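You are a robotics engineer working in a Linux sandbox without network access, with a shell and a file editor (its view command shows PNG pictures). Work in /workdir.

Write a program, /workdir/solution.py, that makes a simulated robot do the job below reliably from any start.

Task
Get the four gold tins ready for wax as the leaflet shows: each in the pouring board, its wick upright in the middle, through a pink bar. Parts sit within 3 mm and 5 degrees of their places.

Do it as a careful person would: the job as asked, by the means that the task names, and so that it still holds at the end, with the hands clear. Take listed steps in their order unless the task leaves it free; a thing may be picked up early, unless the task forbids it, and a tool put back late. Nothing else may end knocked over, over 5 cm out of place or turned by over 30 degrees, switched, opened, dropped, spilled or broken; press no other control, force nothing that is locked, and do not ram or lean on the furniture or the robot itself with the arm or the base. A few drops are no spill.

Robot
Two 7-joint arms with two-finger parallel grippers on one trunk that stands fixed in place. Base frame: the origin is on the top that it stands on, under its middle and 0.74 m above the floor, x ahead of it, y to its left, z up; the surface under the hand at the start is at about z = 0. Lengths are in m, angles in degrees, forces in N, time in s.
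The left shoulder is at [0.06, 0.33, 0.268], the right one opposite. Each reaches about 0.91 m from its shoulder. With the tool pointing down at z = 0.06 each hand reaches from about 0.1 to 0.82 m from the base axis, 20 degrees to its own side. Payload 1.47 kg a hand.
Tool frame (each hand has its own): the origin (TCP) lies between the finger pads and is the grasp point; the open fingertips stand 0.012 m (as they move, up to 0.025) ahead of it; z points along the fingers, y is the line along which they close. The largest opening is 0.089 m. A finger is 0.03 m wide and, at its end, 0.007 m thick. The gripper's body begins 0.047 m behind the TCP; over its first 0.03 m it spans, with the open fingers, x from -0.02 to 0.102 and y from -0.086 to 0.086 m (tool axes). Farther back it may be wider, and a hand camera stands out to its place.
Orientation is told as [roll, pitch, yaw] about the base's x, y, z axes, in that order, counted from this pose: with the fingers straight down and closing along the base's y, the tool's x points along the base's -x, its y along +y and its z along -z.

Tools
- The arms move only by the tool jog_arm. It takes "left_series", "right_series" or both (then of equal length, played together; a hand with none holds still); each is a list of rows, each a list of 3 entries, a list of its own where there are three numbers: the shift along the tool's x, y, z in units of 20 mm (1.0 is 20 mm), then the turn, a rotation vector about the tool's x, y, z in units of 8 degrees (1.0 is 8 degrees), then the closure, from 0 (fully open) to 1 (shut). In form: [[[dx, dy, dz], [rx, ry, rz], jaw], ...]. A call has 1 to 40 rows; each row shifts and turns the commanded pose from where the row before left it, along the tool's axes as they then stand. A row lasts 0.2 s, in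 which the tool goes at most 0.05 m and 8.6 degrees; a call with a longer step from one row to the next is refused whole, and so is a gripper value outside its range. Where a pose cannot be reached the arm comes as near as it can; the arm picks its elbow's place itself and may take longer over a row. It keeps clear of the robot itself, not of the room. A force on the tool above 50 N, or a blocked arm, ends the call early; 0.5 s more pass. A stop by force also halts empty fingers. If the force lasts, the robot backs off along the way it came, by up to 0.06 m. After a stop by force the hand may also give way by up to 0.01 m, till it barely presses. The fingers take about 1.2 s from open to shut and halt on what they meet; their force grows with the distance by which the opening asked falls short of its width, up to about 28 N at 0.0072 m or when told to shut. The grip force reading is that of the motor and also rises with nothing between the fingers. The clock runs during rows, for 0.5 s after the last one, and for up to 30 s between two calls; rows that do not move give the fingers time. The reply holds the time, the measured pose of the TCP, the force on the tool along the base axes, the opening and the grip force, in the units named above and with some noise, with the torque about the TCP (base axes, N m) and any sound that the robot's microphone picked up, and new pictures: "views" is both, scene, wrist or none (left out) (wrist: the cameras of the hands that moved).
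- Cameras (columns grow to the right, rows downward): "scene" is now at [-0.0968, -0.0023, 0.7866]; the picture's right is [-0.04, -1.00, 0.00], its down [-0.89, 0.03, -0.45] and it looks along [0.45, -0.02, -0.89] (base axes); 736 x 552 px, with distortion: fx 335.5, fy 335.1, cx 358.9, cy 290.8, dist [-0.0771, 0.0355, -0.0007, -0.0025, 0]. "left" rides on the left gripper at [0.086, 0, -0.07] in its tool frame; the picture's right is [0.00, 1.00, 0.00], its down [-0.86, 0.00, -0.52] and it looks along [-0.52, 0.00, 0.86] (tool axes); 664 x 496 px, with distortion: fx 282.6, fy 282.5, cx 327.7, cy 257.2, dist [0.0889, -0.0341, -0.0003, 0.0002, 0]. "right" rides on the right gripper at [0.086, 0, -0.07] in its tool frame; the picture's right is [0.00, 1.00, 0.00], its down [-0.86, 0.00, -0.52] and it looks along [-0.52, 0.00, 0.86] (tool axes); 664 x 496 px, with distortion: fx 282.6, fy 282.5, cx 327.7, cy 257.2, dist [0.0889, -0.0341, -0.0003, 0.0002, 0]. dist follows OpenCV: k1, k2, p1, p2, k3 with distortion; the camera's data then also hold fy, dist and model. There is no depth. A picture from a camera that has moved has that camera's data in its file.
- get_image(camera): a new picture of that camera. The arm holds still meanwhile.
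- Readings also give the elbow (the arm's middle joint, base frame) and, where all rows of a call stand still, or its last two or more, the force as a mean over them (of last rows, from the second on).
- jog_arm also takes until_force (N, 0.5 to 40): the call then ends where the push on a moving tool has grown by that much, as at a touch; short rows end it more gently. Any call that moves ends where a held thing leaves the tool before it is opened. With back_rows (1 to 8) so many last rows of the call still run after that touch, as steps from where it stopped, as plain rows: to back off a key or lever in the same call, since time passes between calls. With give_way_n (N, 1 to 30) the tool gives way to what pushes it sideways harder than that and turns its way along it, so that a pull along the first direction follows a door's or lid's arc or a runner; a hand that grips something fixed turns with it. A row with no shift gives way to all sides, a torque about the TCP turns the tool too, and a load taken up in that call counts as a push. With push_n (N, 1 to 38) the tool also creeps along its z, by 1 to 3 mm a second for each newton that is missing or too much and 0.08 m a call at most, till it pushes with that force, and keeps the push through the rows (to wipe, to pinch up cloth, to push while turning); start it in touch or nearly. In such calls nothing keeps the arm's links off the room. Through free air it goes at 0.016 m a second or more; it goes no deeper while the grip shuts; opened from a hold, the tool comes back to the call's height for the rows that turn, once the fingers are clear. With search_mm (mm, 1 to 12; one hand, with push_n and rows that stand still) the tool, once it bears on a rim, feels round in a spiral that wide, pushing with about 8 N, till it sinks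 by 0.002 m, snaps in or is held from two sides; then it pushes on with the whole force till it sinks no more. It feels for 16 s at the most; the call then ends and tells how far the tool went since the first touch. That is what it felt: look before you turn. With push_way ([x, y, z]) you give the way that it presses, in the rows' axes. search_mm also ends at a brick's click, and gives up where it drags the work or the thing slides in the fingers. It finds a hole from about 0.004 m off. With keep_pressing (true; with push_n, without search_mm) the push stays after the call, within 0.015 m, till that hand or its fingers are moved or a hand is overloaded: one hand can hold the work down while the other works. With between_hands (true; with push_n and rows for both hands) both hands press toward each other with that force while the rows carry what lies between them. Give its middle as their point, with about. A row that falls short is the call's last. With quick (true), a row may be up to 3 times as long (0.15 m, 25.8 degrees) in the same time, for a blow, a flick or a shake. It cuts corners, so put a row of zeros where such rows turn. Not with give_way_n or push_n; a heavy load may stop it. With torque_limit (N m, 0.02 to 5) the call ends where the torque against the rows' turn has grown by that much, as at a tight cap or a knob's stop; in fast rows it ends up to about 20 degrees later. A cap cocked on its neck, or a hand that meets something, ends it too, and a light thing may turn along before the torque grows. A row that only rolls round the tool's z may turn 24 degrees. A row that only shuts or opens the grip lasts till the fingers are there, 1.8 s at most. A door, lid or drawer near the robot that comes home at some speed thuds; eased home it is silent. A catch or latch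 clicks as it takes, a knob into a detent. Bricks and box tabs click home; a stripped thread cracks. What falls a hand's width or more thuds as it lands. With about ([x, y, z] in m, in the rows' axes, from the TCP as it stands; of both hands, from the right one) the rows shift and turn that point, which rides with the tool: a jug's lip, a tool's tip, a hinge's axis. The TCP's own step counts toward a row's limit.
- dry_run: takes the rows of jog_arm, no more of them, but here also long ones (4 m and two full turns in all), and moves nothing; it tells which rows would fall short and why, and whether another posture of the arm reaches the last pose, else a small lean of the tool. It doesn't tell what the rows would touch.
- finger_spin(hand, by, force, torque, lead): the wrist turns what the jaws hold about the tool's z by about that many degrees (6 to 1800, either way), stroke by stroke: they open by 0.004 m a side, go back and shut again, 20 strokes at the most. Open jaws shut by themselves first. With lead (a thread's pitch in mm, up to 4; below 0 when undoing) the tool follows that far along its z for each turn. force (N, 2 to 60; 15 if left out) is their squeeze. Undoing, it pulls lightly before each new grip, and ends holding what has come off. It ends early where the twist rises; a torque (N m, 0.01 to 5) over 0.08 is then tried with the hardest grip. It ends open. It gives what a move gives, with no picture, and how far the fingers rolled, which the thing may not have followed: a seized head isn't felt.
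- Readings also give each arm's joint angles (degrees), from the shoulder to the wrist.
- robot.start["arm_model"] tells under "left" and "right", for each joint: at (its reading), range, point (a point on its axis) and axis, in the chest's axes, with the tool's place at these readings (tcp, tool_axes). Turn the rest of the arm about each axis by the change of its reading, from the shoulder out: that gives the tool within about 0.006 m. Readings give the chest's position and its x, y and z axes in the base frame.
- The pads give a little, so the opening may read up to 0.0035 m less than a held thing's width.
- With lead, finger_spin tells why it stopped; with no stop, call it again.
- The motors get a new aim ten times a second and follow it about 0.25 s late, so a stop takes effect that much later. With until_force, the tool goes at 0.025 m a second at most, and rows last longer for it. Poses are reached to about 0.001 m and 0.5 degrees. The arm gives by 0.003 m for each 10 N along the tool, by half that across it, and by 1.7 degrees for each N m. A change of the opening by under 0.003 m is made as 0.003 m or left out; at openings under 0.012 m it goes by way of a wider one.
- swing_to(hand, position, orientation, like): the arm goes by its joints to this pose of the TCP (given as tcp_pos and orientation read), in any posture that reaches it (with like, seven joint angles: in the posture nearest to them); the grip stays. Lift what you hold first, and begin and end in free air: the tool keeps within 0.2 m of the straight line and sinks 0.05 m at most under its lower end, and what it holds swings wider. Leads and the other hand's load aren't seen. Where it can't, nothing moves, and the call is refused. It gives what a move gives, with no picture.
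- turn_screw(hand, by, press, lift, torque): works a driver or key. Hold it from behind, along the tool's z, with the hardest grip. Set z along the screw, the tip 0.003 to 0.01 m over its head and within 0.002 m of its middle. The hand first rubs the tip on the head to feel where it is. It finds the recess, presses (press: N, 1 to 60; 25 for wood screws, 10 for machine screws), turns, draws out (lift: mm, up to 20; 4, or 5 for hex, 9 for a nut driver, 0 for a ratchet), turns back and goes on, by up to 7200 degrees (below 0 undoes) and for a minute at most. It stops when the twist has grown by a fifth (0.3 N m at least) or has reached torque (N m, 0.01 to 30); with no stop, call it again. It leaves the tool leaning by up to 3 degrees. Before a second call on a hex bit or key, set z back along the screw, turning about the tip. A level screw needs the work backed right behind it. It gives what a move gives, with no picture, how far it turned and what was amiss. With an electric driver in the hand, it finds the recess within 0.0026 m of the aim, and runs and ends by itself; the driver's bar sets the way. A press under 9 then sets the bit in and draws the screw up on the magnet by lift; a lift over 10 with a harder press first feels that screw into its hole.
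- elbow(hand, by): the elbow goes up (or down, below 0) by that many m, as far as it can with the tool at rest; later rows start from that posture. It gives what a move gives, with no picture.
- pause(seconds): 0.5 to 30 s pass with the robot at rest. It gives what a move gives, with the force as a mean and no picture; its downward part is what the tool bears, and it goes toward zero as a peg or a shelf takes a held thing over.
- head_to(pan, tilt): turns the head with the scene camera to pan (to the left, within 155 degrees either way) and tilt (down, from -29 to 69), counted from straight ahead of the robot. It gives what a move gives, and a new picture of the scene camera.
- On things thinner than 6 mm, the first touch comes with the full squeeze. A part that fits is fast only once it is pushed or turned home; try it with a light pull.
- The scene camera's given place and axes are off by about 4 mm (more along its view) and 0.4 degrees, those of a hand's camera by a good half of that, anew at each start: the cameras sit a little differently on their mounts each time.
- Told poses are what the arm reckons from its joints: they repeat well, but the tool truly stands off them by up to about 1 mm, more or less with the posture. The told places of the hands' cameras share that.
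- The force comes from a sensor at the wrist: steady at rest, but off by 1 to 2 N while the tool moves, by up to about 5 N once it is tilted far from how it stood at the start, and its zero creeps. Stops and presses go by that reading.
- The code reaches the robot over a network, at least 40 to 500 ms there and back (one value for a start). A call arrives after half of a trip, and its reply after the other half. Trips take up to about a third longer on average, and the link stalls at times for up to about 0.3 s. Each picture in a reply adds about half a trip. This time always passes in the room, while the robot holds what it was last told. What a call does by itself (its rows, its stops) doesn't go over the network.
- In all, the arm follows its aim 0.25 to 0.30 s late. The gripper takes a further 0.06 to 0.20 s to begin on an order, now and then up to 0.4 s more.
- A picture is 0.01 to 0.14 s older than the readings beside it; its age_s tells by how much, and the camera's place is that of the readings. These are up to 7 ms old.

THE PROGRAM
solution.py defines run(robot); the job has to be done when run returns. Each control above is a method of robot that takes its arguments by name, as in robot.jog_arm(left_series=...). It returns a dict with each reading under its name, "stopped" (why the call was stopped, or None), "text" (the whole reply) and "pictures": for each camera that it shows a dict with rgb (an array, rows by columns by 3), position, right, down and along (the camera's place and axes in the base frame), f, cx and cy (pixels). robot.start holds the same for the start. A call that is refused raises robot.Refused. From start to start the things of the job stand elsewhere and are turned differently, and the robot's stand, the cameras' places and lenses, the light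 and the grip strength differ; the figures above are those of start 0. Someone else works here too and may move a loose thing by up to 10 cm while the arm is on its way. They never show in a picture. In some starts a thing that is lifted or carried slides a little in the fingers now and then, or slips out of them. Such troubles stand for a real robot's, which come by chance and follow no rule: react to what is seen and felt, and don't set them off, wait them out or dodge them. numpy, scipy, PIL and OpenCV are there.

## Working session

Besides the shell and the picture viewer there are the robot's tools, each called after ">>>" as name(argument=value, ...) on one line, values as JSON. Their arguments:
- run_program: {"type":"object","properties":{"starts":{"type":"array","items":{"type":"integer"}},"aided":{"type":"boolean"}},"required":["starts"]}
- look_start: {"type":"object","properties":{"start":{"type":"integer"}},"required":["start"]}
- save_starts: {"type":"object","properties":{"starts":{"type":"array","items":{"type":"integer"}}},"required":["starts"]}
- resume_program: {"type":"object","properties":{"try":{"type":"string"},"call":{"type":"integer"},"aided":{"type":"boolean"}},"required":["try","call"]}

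Start 0 reads:
clock: 0.0
left_tcp_pos: [0.4919, -0.0072, 0.3317]
left_orientation: [0.0, -0.1, 0.1]
left_wrist_force: [0.0, 0.0, 0.0]
left_moment: [0.0, 0.0, 0.0]
left_gripper_width: 0.0888
left_grip_force: 0.1
left_joint angles: [22.5, 14.8, 18.7, 82.1, -4.8, 83.7, -138.8]
left_elbow: [0.1671, 0.2669, 0.539]
right_tcp_pos: [0.3829, -0.5219, 0.3522]
right_orientation: [0.0, 0.0, 0.0]
right_wrist_force: [0.0, 0.0, 0.0]
right_moment: [0.0, 0.0, 0.0]
right_gripper_width: 0.0888
right_grip_force: 0.0
right_joint angles: [-61.6, -22.1, 24.7, 116.1, 9.1, 84.2, 140.5]
right_elbow: [0.0478, -0.2609, 0.557]
chest position: [-0.0001, -0.0001, 0.268]
chest axes: [[1.0, 0.0, 0.0], [0.0, 1.0, 0.0], [0.0, 0.0, 1.0]]
head pan, tilt: [-2.1, 63.3]
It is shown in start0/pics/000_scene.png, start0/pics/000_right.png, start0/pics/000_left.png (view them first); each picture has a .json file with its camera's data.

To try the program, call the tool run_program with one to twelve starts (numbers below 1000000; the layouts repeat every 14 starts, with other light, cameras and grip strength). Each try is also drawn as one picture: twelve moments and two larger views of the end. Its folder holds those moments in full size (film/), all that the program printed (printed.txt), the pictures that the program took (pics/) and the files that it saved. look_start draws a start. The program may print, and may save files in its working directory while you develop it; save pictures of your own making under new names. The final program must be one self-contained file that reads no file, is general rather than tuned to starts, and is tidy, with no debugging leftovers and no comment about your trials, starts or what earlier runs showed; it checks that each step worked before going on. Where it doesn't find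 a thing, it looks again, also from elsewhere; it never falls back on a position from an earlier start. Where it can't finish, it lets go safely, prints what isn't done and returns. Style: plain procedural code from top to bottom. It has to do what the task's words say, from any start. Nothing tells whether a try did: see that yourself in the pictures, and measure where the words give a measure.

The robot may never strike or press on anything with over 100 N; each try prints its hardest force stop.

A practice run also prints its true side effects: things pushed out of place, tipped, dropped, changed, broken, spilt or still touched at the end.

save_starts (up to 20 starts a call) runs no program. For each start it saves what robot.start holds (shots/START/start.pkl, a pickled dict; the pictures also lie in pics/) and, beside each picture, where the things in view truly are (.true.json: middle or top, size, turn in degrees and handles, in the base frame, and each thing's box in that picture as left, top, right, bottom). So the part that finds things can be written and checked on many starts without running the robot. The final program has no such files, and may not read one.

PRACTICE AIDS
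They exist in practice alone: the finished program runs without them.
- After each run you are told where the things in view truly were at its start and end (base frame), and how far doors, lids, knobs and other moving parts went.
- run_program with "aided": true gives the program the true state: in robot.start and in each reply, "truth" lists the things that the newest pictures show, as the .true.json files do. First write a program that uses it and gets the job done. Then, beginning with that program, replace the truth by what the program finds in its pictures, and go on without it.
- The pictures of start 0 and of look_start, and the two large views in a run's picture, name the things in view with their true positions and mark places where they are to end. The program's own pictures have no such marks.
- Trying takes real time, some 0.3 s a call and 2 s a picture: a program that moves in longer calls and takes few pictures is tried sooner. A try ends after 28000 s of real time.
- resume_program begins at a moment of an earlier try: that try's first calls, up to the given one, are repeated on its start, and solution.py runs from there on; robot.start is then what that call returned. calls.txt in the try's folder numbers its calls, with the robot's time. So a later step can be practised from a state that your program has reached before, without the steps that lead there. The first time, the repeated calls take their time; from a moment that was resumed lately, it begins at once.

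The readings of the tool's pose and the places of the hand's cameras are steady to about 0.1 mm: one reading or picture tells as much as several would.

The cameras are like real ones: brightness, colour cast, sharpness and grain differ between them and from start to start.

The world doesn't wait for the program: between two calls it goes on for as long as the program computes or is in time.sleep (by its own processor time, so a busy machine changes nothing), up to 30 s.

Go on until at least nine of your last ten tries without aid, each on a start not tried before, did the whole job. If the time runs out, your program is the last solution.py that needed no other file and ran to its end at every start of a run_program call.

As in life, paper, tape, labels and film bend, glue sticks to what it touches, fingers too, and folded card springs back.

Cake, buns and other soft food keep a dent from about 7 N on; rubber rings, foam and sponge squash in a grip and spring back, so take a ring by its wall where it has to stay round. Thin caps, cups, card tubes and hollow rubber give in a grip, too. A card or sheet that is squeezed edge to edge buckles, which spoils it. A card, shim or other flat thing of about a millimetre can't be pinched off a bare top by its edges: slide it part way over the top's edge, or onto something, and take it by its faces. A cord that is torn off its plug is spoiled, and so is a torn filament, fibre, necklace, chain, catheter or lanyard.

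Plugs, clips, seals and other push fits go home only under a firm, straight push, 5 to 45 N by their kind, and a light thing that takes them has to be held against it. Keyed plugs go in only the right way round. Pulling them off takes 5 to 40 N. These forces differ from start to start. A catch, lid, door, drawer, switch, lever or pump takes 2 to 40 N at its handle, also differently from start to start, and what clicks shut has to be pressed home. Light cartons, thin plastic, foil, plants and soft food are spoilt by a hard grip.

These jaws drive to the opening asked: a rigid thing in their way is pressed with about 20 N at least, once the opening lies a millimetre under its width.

```bash
cd /workdir; ls -laR . | head -60; cat start0/pics/*.json; nproc; free -g; python3 -c "import cv2, scipy, numpy; print(cv2.__version__, scipy.__version__, numpy.__version__)"
```

```text
.:
total 16
drwxr-xr-x  4 agent agent 4096 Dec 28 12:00 .
drwxr-xr-x 22 root  root  4096 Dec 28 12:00 ..
drwxr-xr-x  2 agent agent 4096 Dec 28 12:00 pics
drwxr-xr-x  3 agent agent 4096 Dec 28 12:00 start0

./pics:
total 8
drwxr-xr-x 2 agent agent 4096 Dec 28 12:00 .
drwxr-xr-x 4 agent agent 4096 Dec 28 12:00 ..

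./start0:
total 12
drwxr-xr-x 3 agent agent 4096 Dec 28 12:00 .
drwxr-xr-x 4 agent agent 4096 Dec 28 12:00 ..
drwxr-xr-x 2 agent agent 4096 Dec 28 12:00 pics

./start0/pics:
total 1552
drwxr-xr-x 2 agent agent   4096 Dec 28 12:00 .
drwxr-xr-x 3 agent agent   4096 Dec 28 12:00 ..
-rw-r--r-- 1 agent agent    273 Jan  1  1970 000_left.json
-rw-r--r-- 1 agent agent 490462 Jan  1  1970 000_left.png
-rw-r--r-- 1 agent agent    275 Jan  1  1970 000_right.json
-rw-r--r-- 1 agent agent 467457 Jan  1  1970 000_right.png
-rw-r--r-- 1 agent agent    279 Jan  1  1970 000_scene.json
-rw-r--r-- 1 agent agent 604888 Jan  1  1970 000_scene.png
{"position": [0.4065, -0.0065, 0.4021], "right": [-0.0014, 1.0, 0.0001], "down": [0.8553, 0.0012, 0.518], "along": [0.518, 0.0008, -0.8553], "f": 282.6, "cx": 327.7, "cy": 257.2, "fy": 282.5, "dist": [0.0889, -0.0341, -0.0003, 0.0002, 0], "model": "radial", "age_s": 0.022}{"position": [0.2972, -0.5238, 0.4204], "right": [0.0005, 1.0, 0.0005], "down": [0.8564, -0.0006, 0.5163], "along": [0.5163, 0.0001, -0.8564], "f": 282.6, "cx": 327.7, "cy": 257.2, "fy": 282.5, "dist": [0.0889, -0.0341, -0.0003, 0.0002, 0], "model": "radial", "age_s": 0.027}{"position": [-0.0968, -0.0023, 0.7866], "right": [-0.037, -0.9993, 0.0], "down": [-0.8931, 0.033, -0.4487], "along": [0.4484, -0.0166, -0.8937], "f": 335.5, "cx": 358.9, "cy": 290.8, "fy": 335.1, "dist": [-0.0771, 0.0355, -0.0007, -0.0025, 0], "model": "radial", "age_s": 0.045}2
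               total        used        free      shared  buff/cache   available
Mem:               3           0           3           0           0           3
Swap:              0           0           0
4.12.0 1.16.1 2.3.5
```

View /workdir/start0/pics/000_scene.png

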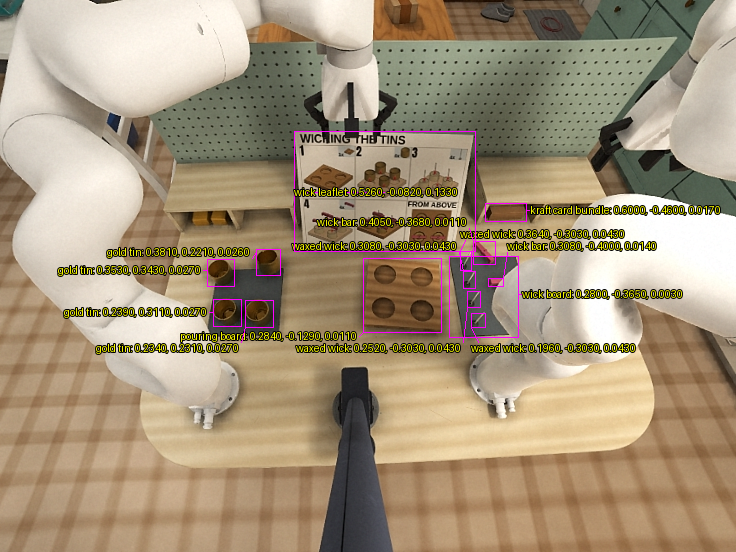

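View /workdir/start0/pics/000_left.png

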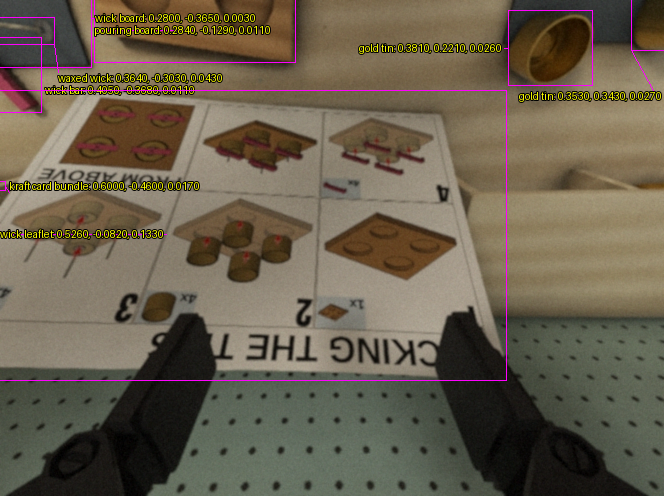

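View /workdir/start0/pics/000_right.png

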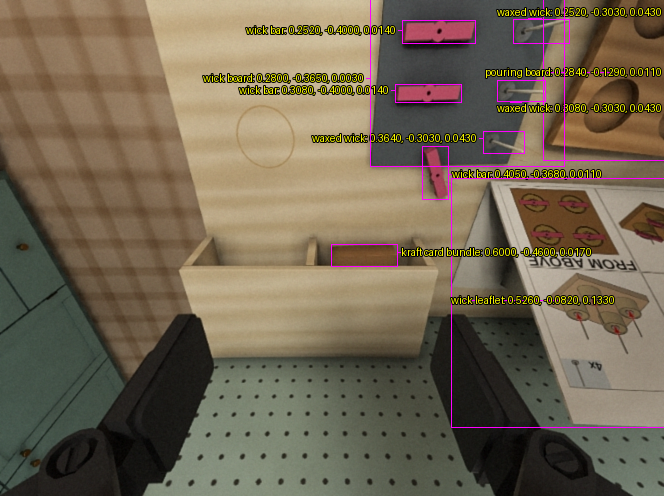

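>>> save_starts(starts=[0,1,2,3,4,5,6,7,8,9,10,11,12,13])

```text
shots/0: start.pkl, pics/000_scene.true.json, pics/000_right.true.json, pics/000_left.true.json
shots/1: start.pkl, pics/000_scene.true.json, pics/000_right.true.json, pics/000_left.true.json
shots/2: start.pkl, pics/000_scene.true.json, pics/000_right.true.json, pics/000_left.true.json
shots/3: start.pkl, pics/000_scene.true.json, pics/000_right.true.json, pics/000_left.true.json
shots/4: start.pkl, pics/000_scene.true.json, pics/000_right.true.json, pics/000_left.true.json
shots/5: start.pkl, pics/000_scene.true.json, pics/000_right.true.json, pics/000_left.true.json
shots/6: start.pkl, pics/000_scene.true.json, pics/000_right.true.json, pics/000_left.true.json
shots/7: start.pkl, pics/000_scene.true.json, pics/000_right.true.json, pics/000_left.true.json
shots/8: start.pkl, pics/000_scene.true.json, pics/000_right.true.json, pics/000_left.true.json
shots/9: start.pkl, pics/000_scene.true.json, pics/000_right.true.json, pics/000_left.true.json
shots/10: start.pkl, pics/000_scene.true.json, pics/000_right.true.json, pics/000_left.true.json
shots/11: start.pkl, pics/000_scene.true.json, pics/000_right.true.json, pics/000_left.true.json
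shots/12: start.pkl, pics/000_scene.true.json, pics/000_right.true.json, pics/000_left.true.json
shots/13: start.pkl, pics/000_scene.true.json, pics/000_right.true.json, pics/000_left.true.json
```

```bash
cd /workdir; ls -R shots/0; for f in shots/0/pics/*.true.json; do echo $f; cat $f; echo; done; python3 -c "
import pickle
s=pickle.load(open('shots/0/start.pkl','rb'))
for k,v in s.items():
    if k=='pictures':
        for c,p in v.items(): print(c,{a:(b if a!='rgb' else b.shape) for a,b in p.items()})
    else: print(k,repr(v))
"
```

```text
shots/0:
pics
start.pkl

shots/0/pics:
000_left.json
000_left.png
000_left.true.json
000_right.json
000_right.png
000_right.true.json
000_scene.json
000_scene.png
000_scene.true.json
shots/0/pics/000_left.true.json
{"time_s": 0.0, "things": [{"name": "pouring board", "centre": [0.284, -0.129, 0.011], "size": [0.19, 0.19, 0.022], "yaw": -96.0, "tilt": 0, "foot_top_z": [0.0, 0.022], "box": [94, -7, 295, 62]}, {"name": "gold tin", "centre": [0.239, 0.311, 0.027], "size": [0.056, 0.056, 0.042], "yaw": 89.0, "tilt": 0, "foot_top_z": [0.006, 0.048]}, {"name": "waxed wick", "centre": [0.196, -0.303, 0.043], "size": [0.02, 0.02, 0.073], "yaw": -90.0, "tilt": 0, "foot_top_z": [0.006, 0.079]}, {"name": "gold tin", "centre": [0.353, 0.343, 0.027], "size": [0.056, 0.056, 0.042], "yaw": -50.0, "tilt": 0, "foot_top_z": [0.006, 0.048], "box": [631, -5, 676, 50]}, {"name": "waxed wick", "centre": [0.252, -0.303, 0.043], "size": [0.02, 0.02, 0.073], "yaw": -90.0, "tilt": 0, "foot_top_z": [0.006, 0.079]}, {"name": "wick bar", "centre": [0.252, -0.4, 0.014], "size": [0.072, 0.017, 0.016], "yaw": -90.0, "tilt": 0, "foot_top_z": [0.006, 0.022]}, {"name": "gold tin", "centre": [0.234, 0.231, 0.027], "size": [0.056, 0.056, 0.042], "yaw": -90.0, "tilt":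 0, "foot_top_z": [0.006, 0.048]}, {"name": "waxed wick", "centre": [0.308, -0.303, 0.043], "size": [0.02, 0.02, 0.073], "yaw": -90.0, "tilt": 0, "foot_top_z": [0.006, 0.079]}, {"name": "wick bar", "centre": [0.308, -0.4, 0.014], "size": [0.072, 0.017, 0.016], "yaw": -90.0, "tilt": 0, "foot_top_z": [0.006, 0.022]}, {"name": "gold tin", "centre": [0.381, 0.221, 0.026], "size": [0.056, 0.056, 0.042], "yaw": -100.0, "tilt": 13, "foot_top_z": [-0.001, 0.054], "box": [508, 10, 592, 85]}, {"name": "waxed wick", "centre": [0.364, -0.303, 0.043], "size": [0.02, 0.02, 0.073], "yaw": -90.0, "tilt": 0, "foot_top_z": [0.006, 0.079], "box": [-20, 17, 54, 44]}, {"name": "wick bar", "centre": [0.405, -0.368, 0.011], "size": [0.072, 0.017, 0.016], "yaw": -154.0, "tilt": 5, "foot_top_z": [0.0, 0.022], "box": [-23, 37, 41, 112]}, {"name": "wick leaflet", "centre": [0.526, -0.082, 0.133], "size": [0.42, 0.193, 0.265], "yaw": -93.0, "tilt": 0, "foot_top_z": [0.0, 0.265], "box": [-23, 90, 506, 380]}, {"name": "wick board", "centre": [0.28, -0.365, 0.003], "size": [0.19, 0.23, 0.006], "yaw": -90.0, "tilt": 0, "foot_top_z": [0.0, 0.006], "box": [-21, -7, 91, 67]}, {"name": "kraft card bundle", "centre": [0.6, -0.46, 0.017], "size": [0.105, 0.148, 0.034], "yaw": -88.0, "tilt": 0, "foot_top_z": [0.0, 0.034], "box": [-24, 181, 5, 190]}]}
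shots/0/pics/000_right.true.json
{"time_s": 0.0, "things": [{"name": "pouring board", "centre": [0.284, -0.129, 0.011], "size": [0.19, 0.19, 0.022], "yaw": -96.0, "tilt": 0, "foot_top_z": [0.0, 0.022], "box": [543, -7, 679, 160]}, {"name": "gold tin", "centre": [0.239, 0.311, 0.027], "size": [0.056, 0.056, 0.042], "yaw": 89.0, "tilt": 0, "foot_top_z": [0.006, 0.048]}, {"name": "waxed wick", "centre": [0.196, -0.303, 0.043], "size": [0.02, 0.02, 0.073], "yaw": -90.0, "tilt": 0, "foot_top_z": [0.006, 0.079]}, {"name": "gold tin", "centre": [0.353, 0.343, 0.027], "size": [0.056, 0.056, 0.042], "yaw": -50.0, "tilt": 0, "foot_top_z": [0.006, 0.048]}, {"name": "waxed wick", "centre": [0.252, -0.303, 0.043], "size": [0.02, 0.02, 0.073], "yaw": -90.0, "tilt": 0, "foot_top_z": [0.006, 0.079], "box": [513, 19, 569, 43]}, {"name": "wick bar", "centre": [0.252, -0.4, 0.014], "size": [0.072, 0.017, 0.016], "yaw": -90.0, "tilt": 0, "foot_top_z": [0.006, 0.022], "box": [402, 20, 475, 43]}, {"name": "gold tin", "centre": [0.234, 0.231, 0.027], "size": [0.056, 0.056, 0.042], "yaw": -90.0, "tilt": 0, "foot_top_z": [0.006, 0.048]}, {"name": "waxed wick", "centre": [0.308, -0.303, 0.043], "size": [0.02, 0.02, 0.073], "yaw": -90.0, "tilt": 0, "foot_top_z": [0.006, 0.079], "box": [497, 80, 545, 101]}, {"name": "wick bar", "centre": [0.308, -0.4, 0.014], "size": [0.072, 0.017, 0.016], "yaw": -90.0, "tilt": 0, "foot_top_z": [0.006, 0.022], "box": [395, 84, 461, 102]}, {"name": "gold tin", "centre": [0.381, 0.221, 0.026], "size": [0.056, 0.056, 0.042], "yaw": -100.0, "tilt": 13, "foot_top_z": [-0.001, 0.054]}, {"name": "waxed wick", "centre": [0.364, -0.303, 0.043], "size": [0.02, 0.02, 0.073], "yaw": -90.0, "tilt": 0, "foot_top_z": [0.006, 0.079], "box": [483, 131, 524, 153]}, {"name": "wick bar",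 "centre": [0.405, -0.368, 0.011], "size": [0.072, 0.017, 0.016], "yaw": -154.0, "tilt": 5, "foot_top_z": [0.0, 0.022], "box": [422, 146, 448, 199]}, {"name": "wick leaflet", "centre": [0.526, -0.082, 0.133], "size": [0.42, 0.193, 0.265], "yaw": -93.0, "tilt": 0, "foot_top_z": [0.0, 0.265], "box": [451, 178, 679, 427]}, {"name": "wick board", "centre": [0.28, -0.365, 0.003], "size": [0.19, 0.23, 0.006], "yaw": -90.0, "tilt": 0, "foot_top_z": [0.0, 0.006], "box": [370, -7, 564, 166]}, {"name": "kraft card bundle", "centre": [0.6, -0.46, 0.017], "size": [0.105, 0.148, 0.034], "yaw": -88.0, "tilt": 0, "foot_top_z": [0.0, 0.034], "box": [331, 244, 397, 266]}]}
shots/0/pics/000_scene.true.json
{"time_s": 0.0, "things": [{"name": "pouring board", "centre": [0.284, -0.129, 0.011], "size": [0.19, 0.19, 0.022], "yaw": -96.0, "tilt": 0, "foot_top_z": [0.0, 0.022], "box": [363, 258, 441, 332]}, {"name": "gold tin", "centre": [0.239, 0.311, 0.027], "size": [0.056, 0.056, 0.042], "yaw": 89.0, "tilt": 0, "foot_top_z": [0.006, 0.048], "box": [213, 299, 241, 326]}, {"name": "waxed wick", "centre": [0.196, -0.303, 0.043], "size": [0.02, 0.02, 0.073], "yaw": -90.0, "tilt": 0, "foot_top_z": [0.006, 0.079], "box": [471, 313, 485, 327]}, {"name": "gold tin", "centre": [0.353, 0.343, 0.027], "size": [0.056, 0.056, 0.042], "yaw": -50.0, "tilt": 0, "foot_top_z": [0.006, 0.048], "box": [207, 259, 234, 286]}, {"name": "waxed wick", "centre": [0.252, -0.303, 0.043], "size": [0.02, 0.02, 0.073], "yaw": -90.0, "tilt": 0, "foot_top_z": [0.006, 0.079], "box": [467, 291, 480, 307]}, {"name": "wick bar", "centre": [0.252, -0.4, 0.014], "size": [0.072, 0.017, 0.016], "yaw": -90.0, "tilt": 0, "foot_top_z": [0.006, 0.022]}, {"name": "gold tin", "centre": [0.234, 0.231, 0.027], "size": [0.056, 0.056, 0.042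], "yaw": -90.0, "tilt": 0, "foot_top_z": [0.006, 0.048], "box": [245, 300, 273, 327]}, {"name": "waxed wick", "centre": [0.308, -0.303, 0.043], "size": [0.02, 0.02, 0.073], "yaw": -90.0, "tilt": 0, "foot_top_z": [0.006, 0.079], "box": [463, 271, 475, 288]}, {"name": "wick bar", "centre": [0.308, -0.4, 0.014], "size": [0.072, 0.017, 0.016], "yaw": -90.0, "tilt": 0, "foot_top_z": [0.006, 0.022], "box": [488, 278, 503, 286]}, {"name": "gold tin", "centre": [0.381, 0.221, 0.026], "size": [0.056, 0.056, 0.042], "yaw": -100.0, "tilt": 13, "foot_top_z": [-0.001, 0.054], "box": [256, 249, 280, 275]}, {"name": "waxed wick", "centre": [0.364, -0.303, 0.043], "size": [0.02, 0.02, 0.073], "yaw": -90.0, "tilt": 0, "foot_top_z": [0.006, 0.079], "box": [460, 251, 471, 270]}, {"name": "wick bar", "centre": [0.405, -0.368, 0.011], "size": [0.072, 0.017, 0.016], "yaw": -154.0, "tilt": 5, "foot_top_z": [0.0, 0.022], "box": [473, 241, 495, 264]}, {"name": "wick leaflet", "centre": [0.526, -0.082, 0.133], "size": [0.42, 0.193, 0.265], "yaw": -93.0, "tilt": 0, "foot_top_z": [0.0, 0.265], "box": [294, 131, 475, 251]}, {"name": "wick board", "centre": [0.28, -0.365, 0.003], "size": [0.19, 0.23, 0.006], "yaw": -90.0, "tilt": 0, "foot_top_z": [0.0, 0.006], "box": [449, 256, 518, 337]}, {"name": "kraft card bundle", "centre": [0.6, -0.46, 0.017], "size": [0.105, 0.148, 0.034], "yaw": -88.0, "tilt": 0, "foot_top_z": [0.0, 0.034], "box": [485, 203, 526, 221]}]}
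stopped None
text 'clock: 0.0\nleft_tcp_pos: [0.4919, -0.0072, 0.3317]\nleft_orientation: [0.0, -0.1, 0.1]\nleft_wrist_force: [0.0, 0.0, 0.0]\nleft_moment: [0.0, 0.0, 0.0]\nleft_gripper_width: 0.0888\nleft_grip_force: 0.1\nleft_joint angles: [22.5, 14.8, 18.7, 82.1, -4.8, 83.7, -138.8]\nleft_elbow: [0.1671, 0.2669, 0.539]\nright_tcp_pos: [0.3829, -0.5219, 0.3522]\nright_orientation: [0.0, 0.0, 0.0]\nright_wrist_force: [0.0, 0.0, 0.0]\nright_moment: [0.0, 0.0, 0.0]\nright_gripper_width: 0.0888\nright_grip_force: 0.0\nright_joint angles: [-61.6, -22.1, 24.7, 116.1, 9.1, 84.2, 140.5]\nright_elbow: [0.0478, -0.2609, 0.557]\nchest position: [-0.0001, -0.0001, 0.268]\nchest axes: [[1.0, 0.0, 0.0], [0.0, 1.0, 0.0], [0.0, 0.0, 1.0]]\nhead pan, tilt: [-2.1, 63.3]'
clock 0.0
left_tcp_pos [0.4919, -0.0072, 0.3317]
left_orientation [0.0, -0.1, 0.1]
left_wrist_force [0.0, 0.0, 0.0]
left_moment [0.0, 0.0, 0.0]
left_gripper_width 0.0888
left_grip_force 0.1
left_joint angles [22.5, 14.8, 18.7, 82.1, -4.8, 83.7, -138.8]
left_elbow [0.1671, 0.2669, 0.539]
right_tcp_pos [0.3829, -0.5219, 0.3522]
right_orientation [0.0, 0.0, 0.0]
right_wrist_force [0.0, 0.0, 0.0]
right_moment [0.0, 0.0, 0.0]
right_gripper_width 0.0888
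right_grip_force 0.0
right_joint angles [-61.6, -22.1, 24.7, 116.1, 9.1, 84.2, 140.5]
right_elbow [0.0478, -0.2609, 0.557]
chest position [-0.0001, -0.0001, 0.268]
chest axes [[1.0, 0.0, 0.0], [0.0, 1.0, 0.0], [0.0, 0.0, 1.0]]
head pan, tilt [-2.1, 63.3]
scene {'position': array([-0.0968, -0.0023,  0.7866]), 'right': array([-0.037 , -0.9993,  0.    ]), 'down': array([-0.8931,  0.033 , -0.4487]), 'along': array([ 0.4484, -0.0166, -0.8937]), 'f': 335.5, 'cx': 358.9, 'cy': 290.8, 'fy': 335.1, 'dist': array([-0.0771,  0.0355, -0.0007, -0.0025,  0.    ]), 'model': 'radial', 'age_s': 0.045, 'rgb': (552, 736, 3)}
right {'position': array([ 0.2972, -0.5238,  0.4204]), 'right': array([5.e-04, 1.e+00, 5.e-04]), 'down': array([ 8.564e-01, -6.000e-04,  5.163e-01]), 'along': array([ 5.163e-01,  1.000e-04, -8.564e-01]), 'f': 282.6, 'cx': 327.7, 'cy': 257.2, 'fy': 282.5, 'dist': array([ 0.0889, -0.0341, -0.0003,  0.0002,  0.    ]), 'model': 'radial', 'age_s': 0.027, 'rgb': (496, 664, 3)}
left {'position': array([ 0.4065, -0.0065,  0.4021]), 'right': array([-1.4e-03,  1.0e+00,  1.0e-04]), 'down': array([0.8553, 0.0012, 0.518 ]), 'along': array([ 5.180e-01,  8.000e-04, -8.553e-01]), 'f': 282.6, 'cx': 327.7, 'cy': 257.2, 'fy': 282.5, 'dist': array([ 0.0889, -0.0341, -0.0003,  0.0002,  0.    ]), 'model': 'radial', 'age_s': 0.022, 'rgb': (496, 664, 3)}
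arm_model {'left': {'at': [22.46, 14.82, 18.72, 82.14, -4.78, 83.73, -138.84], 'range': [[-175.0, 175.0], [-116.0, 118.0], [-175.0, 175.0], [-3.0, 181.0], [-175.0, 175.0], [-95.0, 178.0], [-175.0, 175.0]], 'point': [[0.06, 0.33, 0.0], [0.06, 0.33, 0.0], [0.1293, 0.3014, 0.2833], [0.1672, 0.2674, 0.2706], [0.4343, 0.0429, 0.3104], [0.4343, 0.0429, 0.3104], [0.4917, -0.0071, 0.2135]], 'axis': [[0.0, 0.0, -1.0], [0.382, 0.9242, 0.0], [-0.2363, 0.0977, -0.9667], [0.6485, 0.7568, -0.0821], [-0.7491, 0.6536, 0.1078], [0.6575, 0.7534, 0.0007], [-0.0015, 0.0004, 1.0]], 'slides': [False, False, False, False, False, False, False], 'tcp': [0.4919, -0.0071, 0.0638], 'tool_axes': [[-1.0, -0.0009, -0.0015], [-0.0009, 1.0, -0.0004], [0.0015, -0.0004, -1.0]]}, 'right': {'at': [-61.63, -22.14, 24.65, 116.14, 9.09, 84.24, 140.53], 'range': [[-175.0, 175.0], [-116.0, 118.0], [-175.0, 175.0], [-3.0, 181.0], [-175.0, 175.0], [-95.0, 178.0], [-175.0, 175.0]], 'point': [[0.06, -0.33, 0.0], [0.06, -0.33, 0.0], [0.0075, -0.2328, 0.2714], [0.0478, -0.2613, 0.2894], [0.3244, -0.4736, 0.3311], [0.3244, -0.4736, 0.3311], [0.383, -0.522, 0.2341]], 'axis': [[0.0, 0.0, 1.0], [0.8799, 0.4751, 0.0], [-0.1791, 0.3316, 0.9263], [0.6161, 0.7718, -0.1572], [0.7675, -0.6332, -0.1006], [0.6364, 0.7714, -0.0001], [-0.0002, 0.0001, -1.0]], 'slides': [False, False, False, False, False, False, False], 'tcp': [0.3829, -0.522, 0.0843], 'tool_axes': [[-1.0, 0.0009, 0.0002], [0.0009, 1.0, 0.0001], [-0.0002, 0.0001, -1.0]]}}
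```

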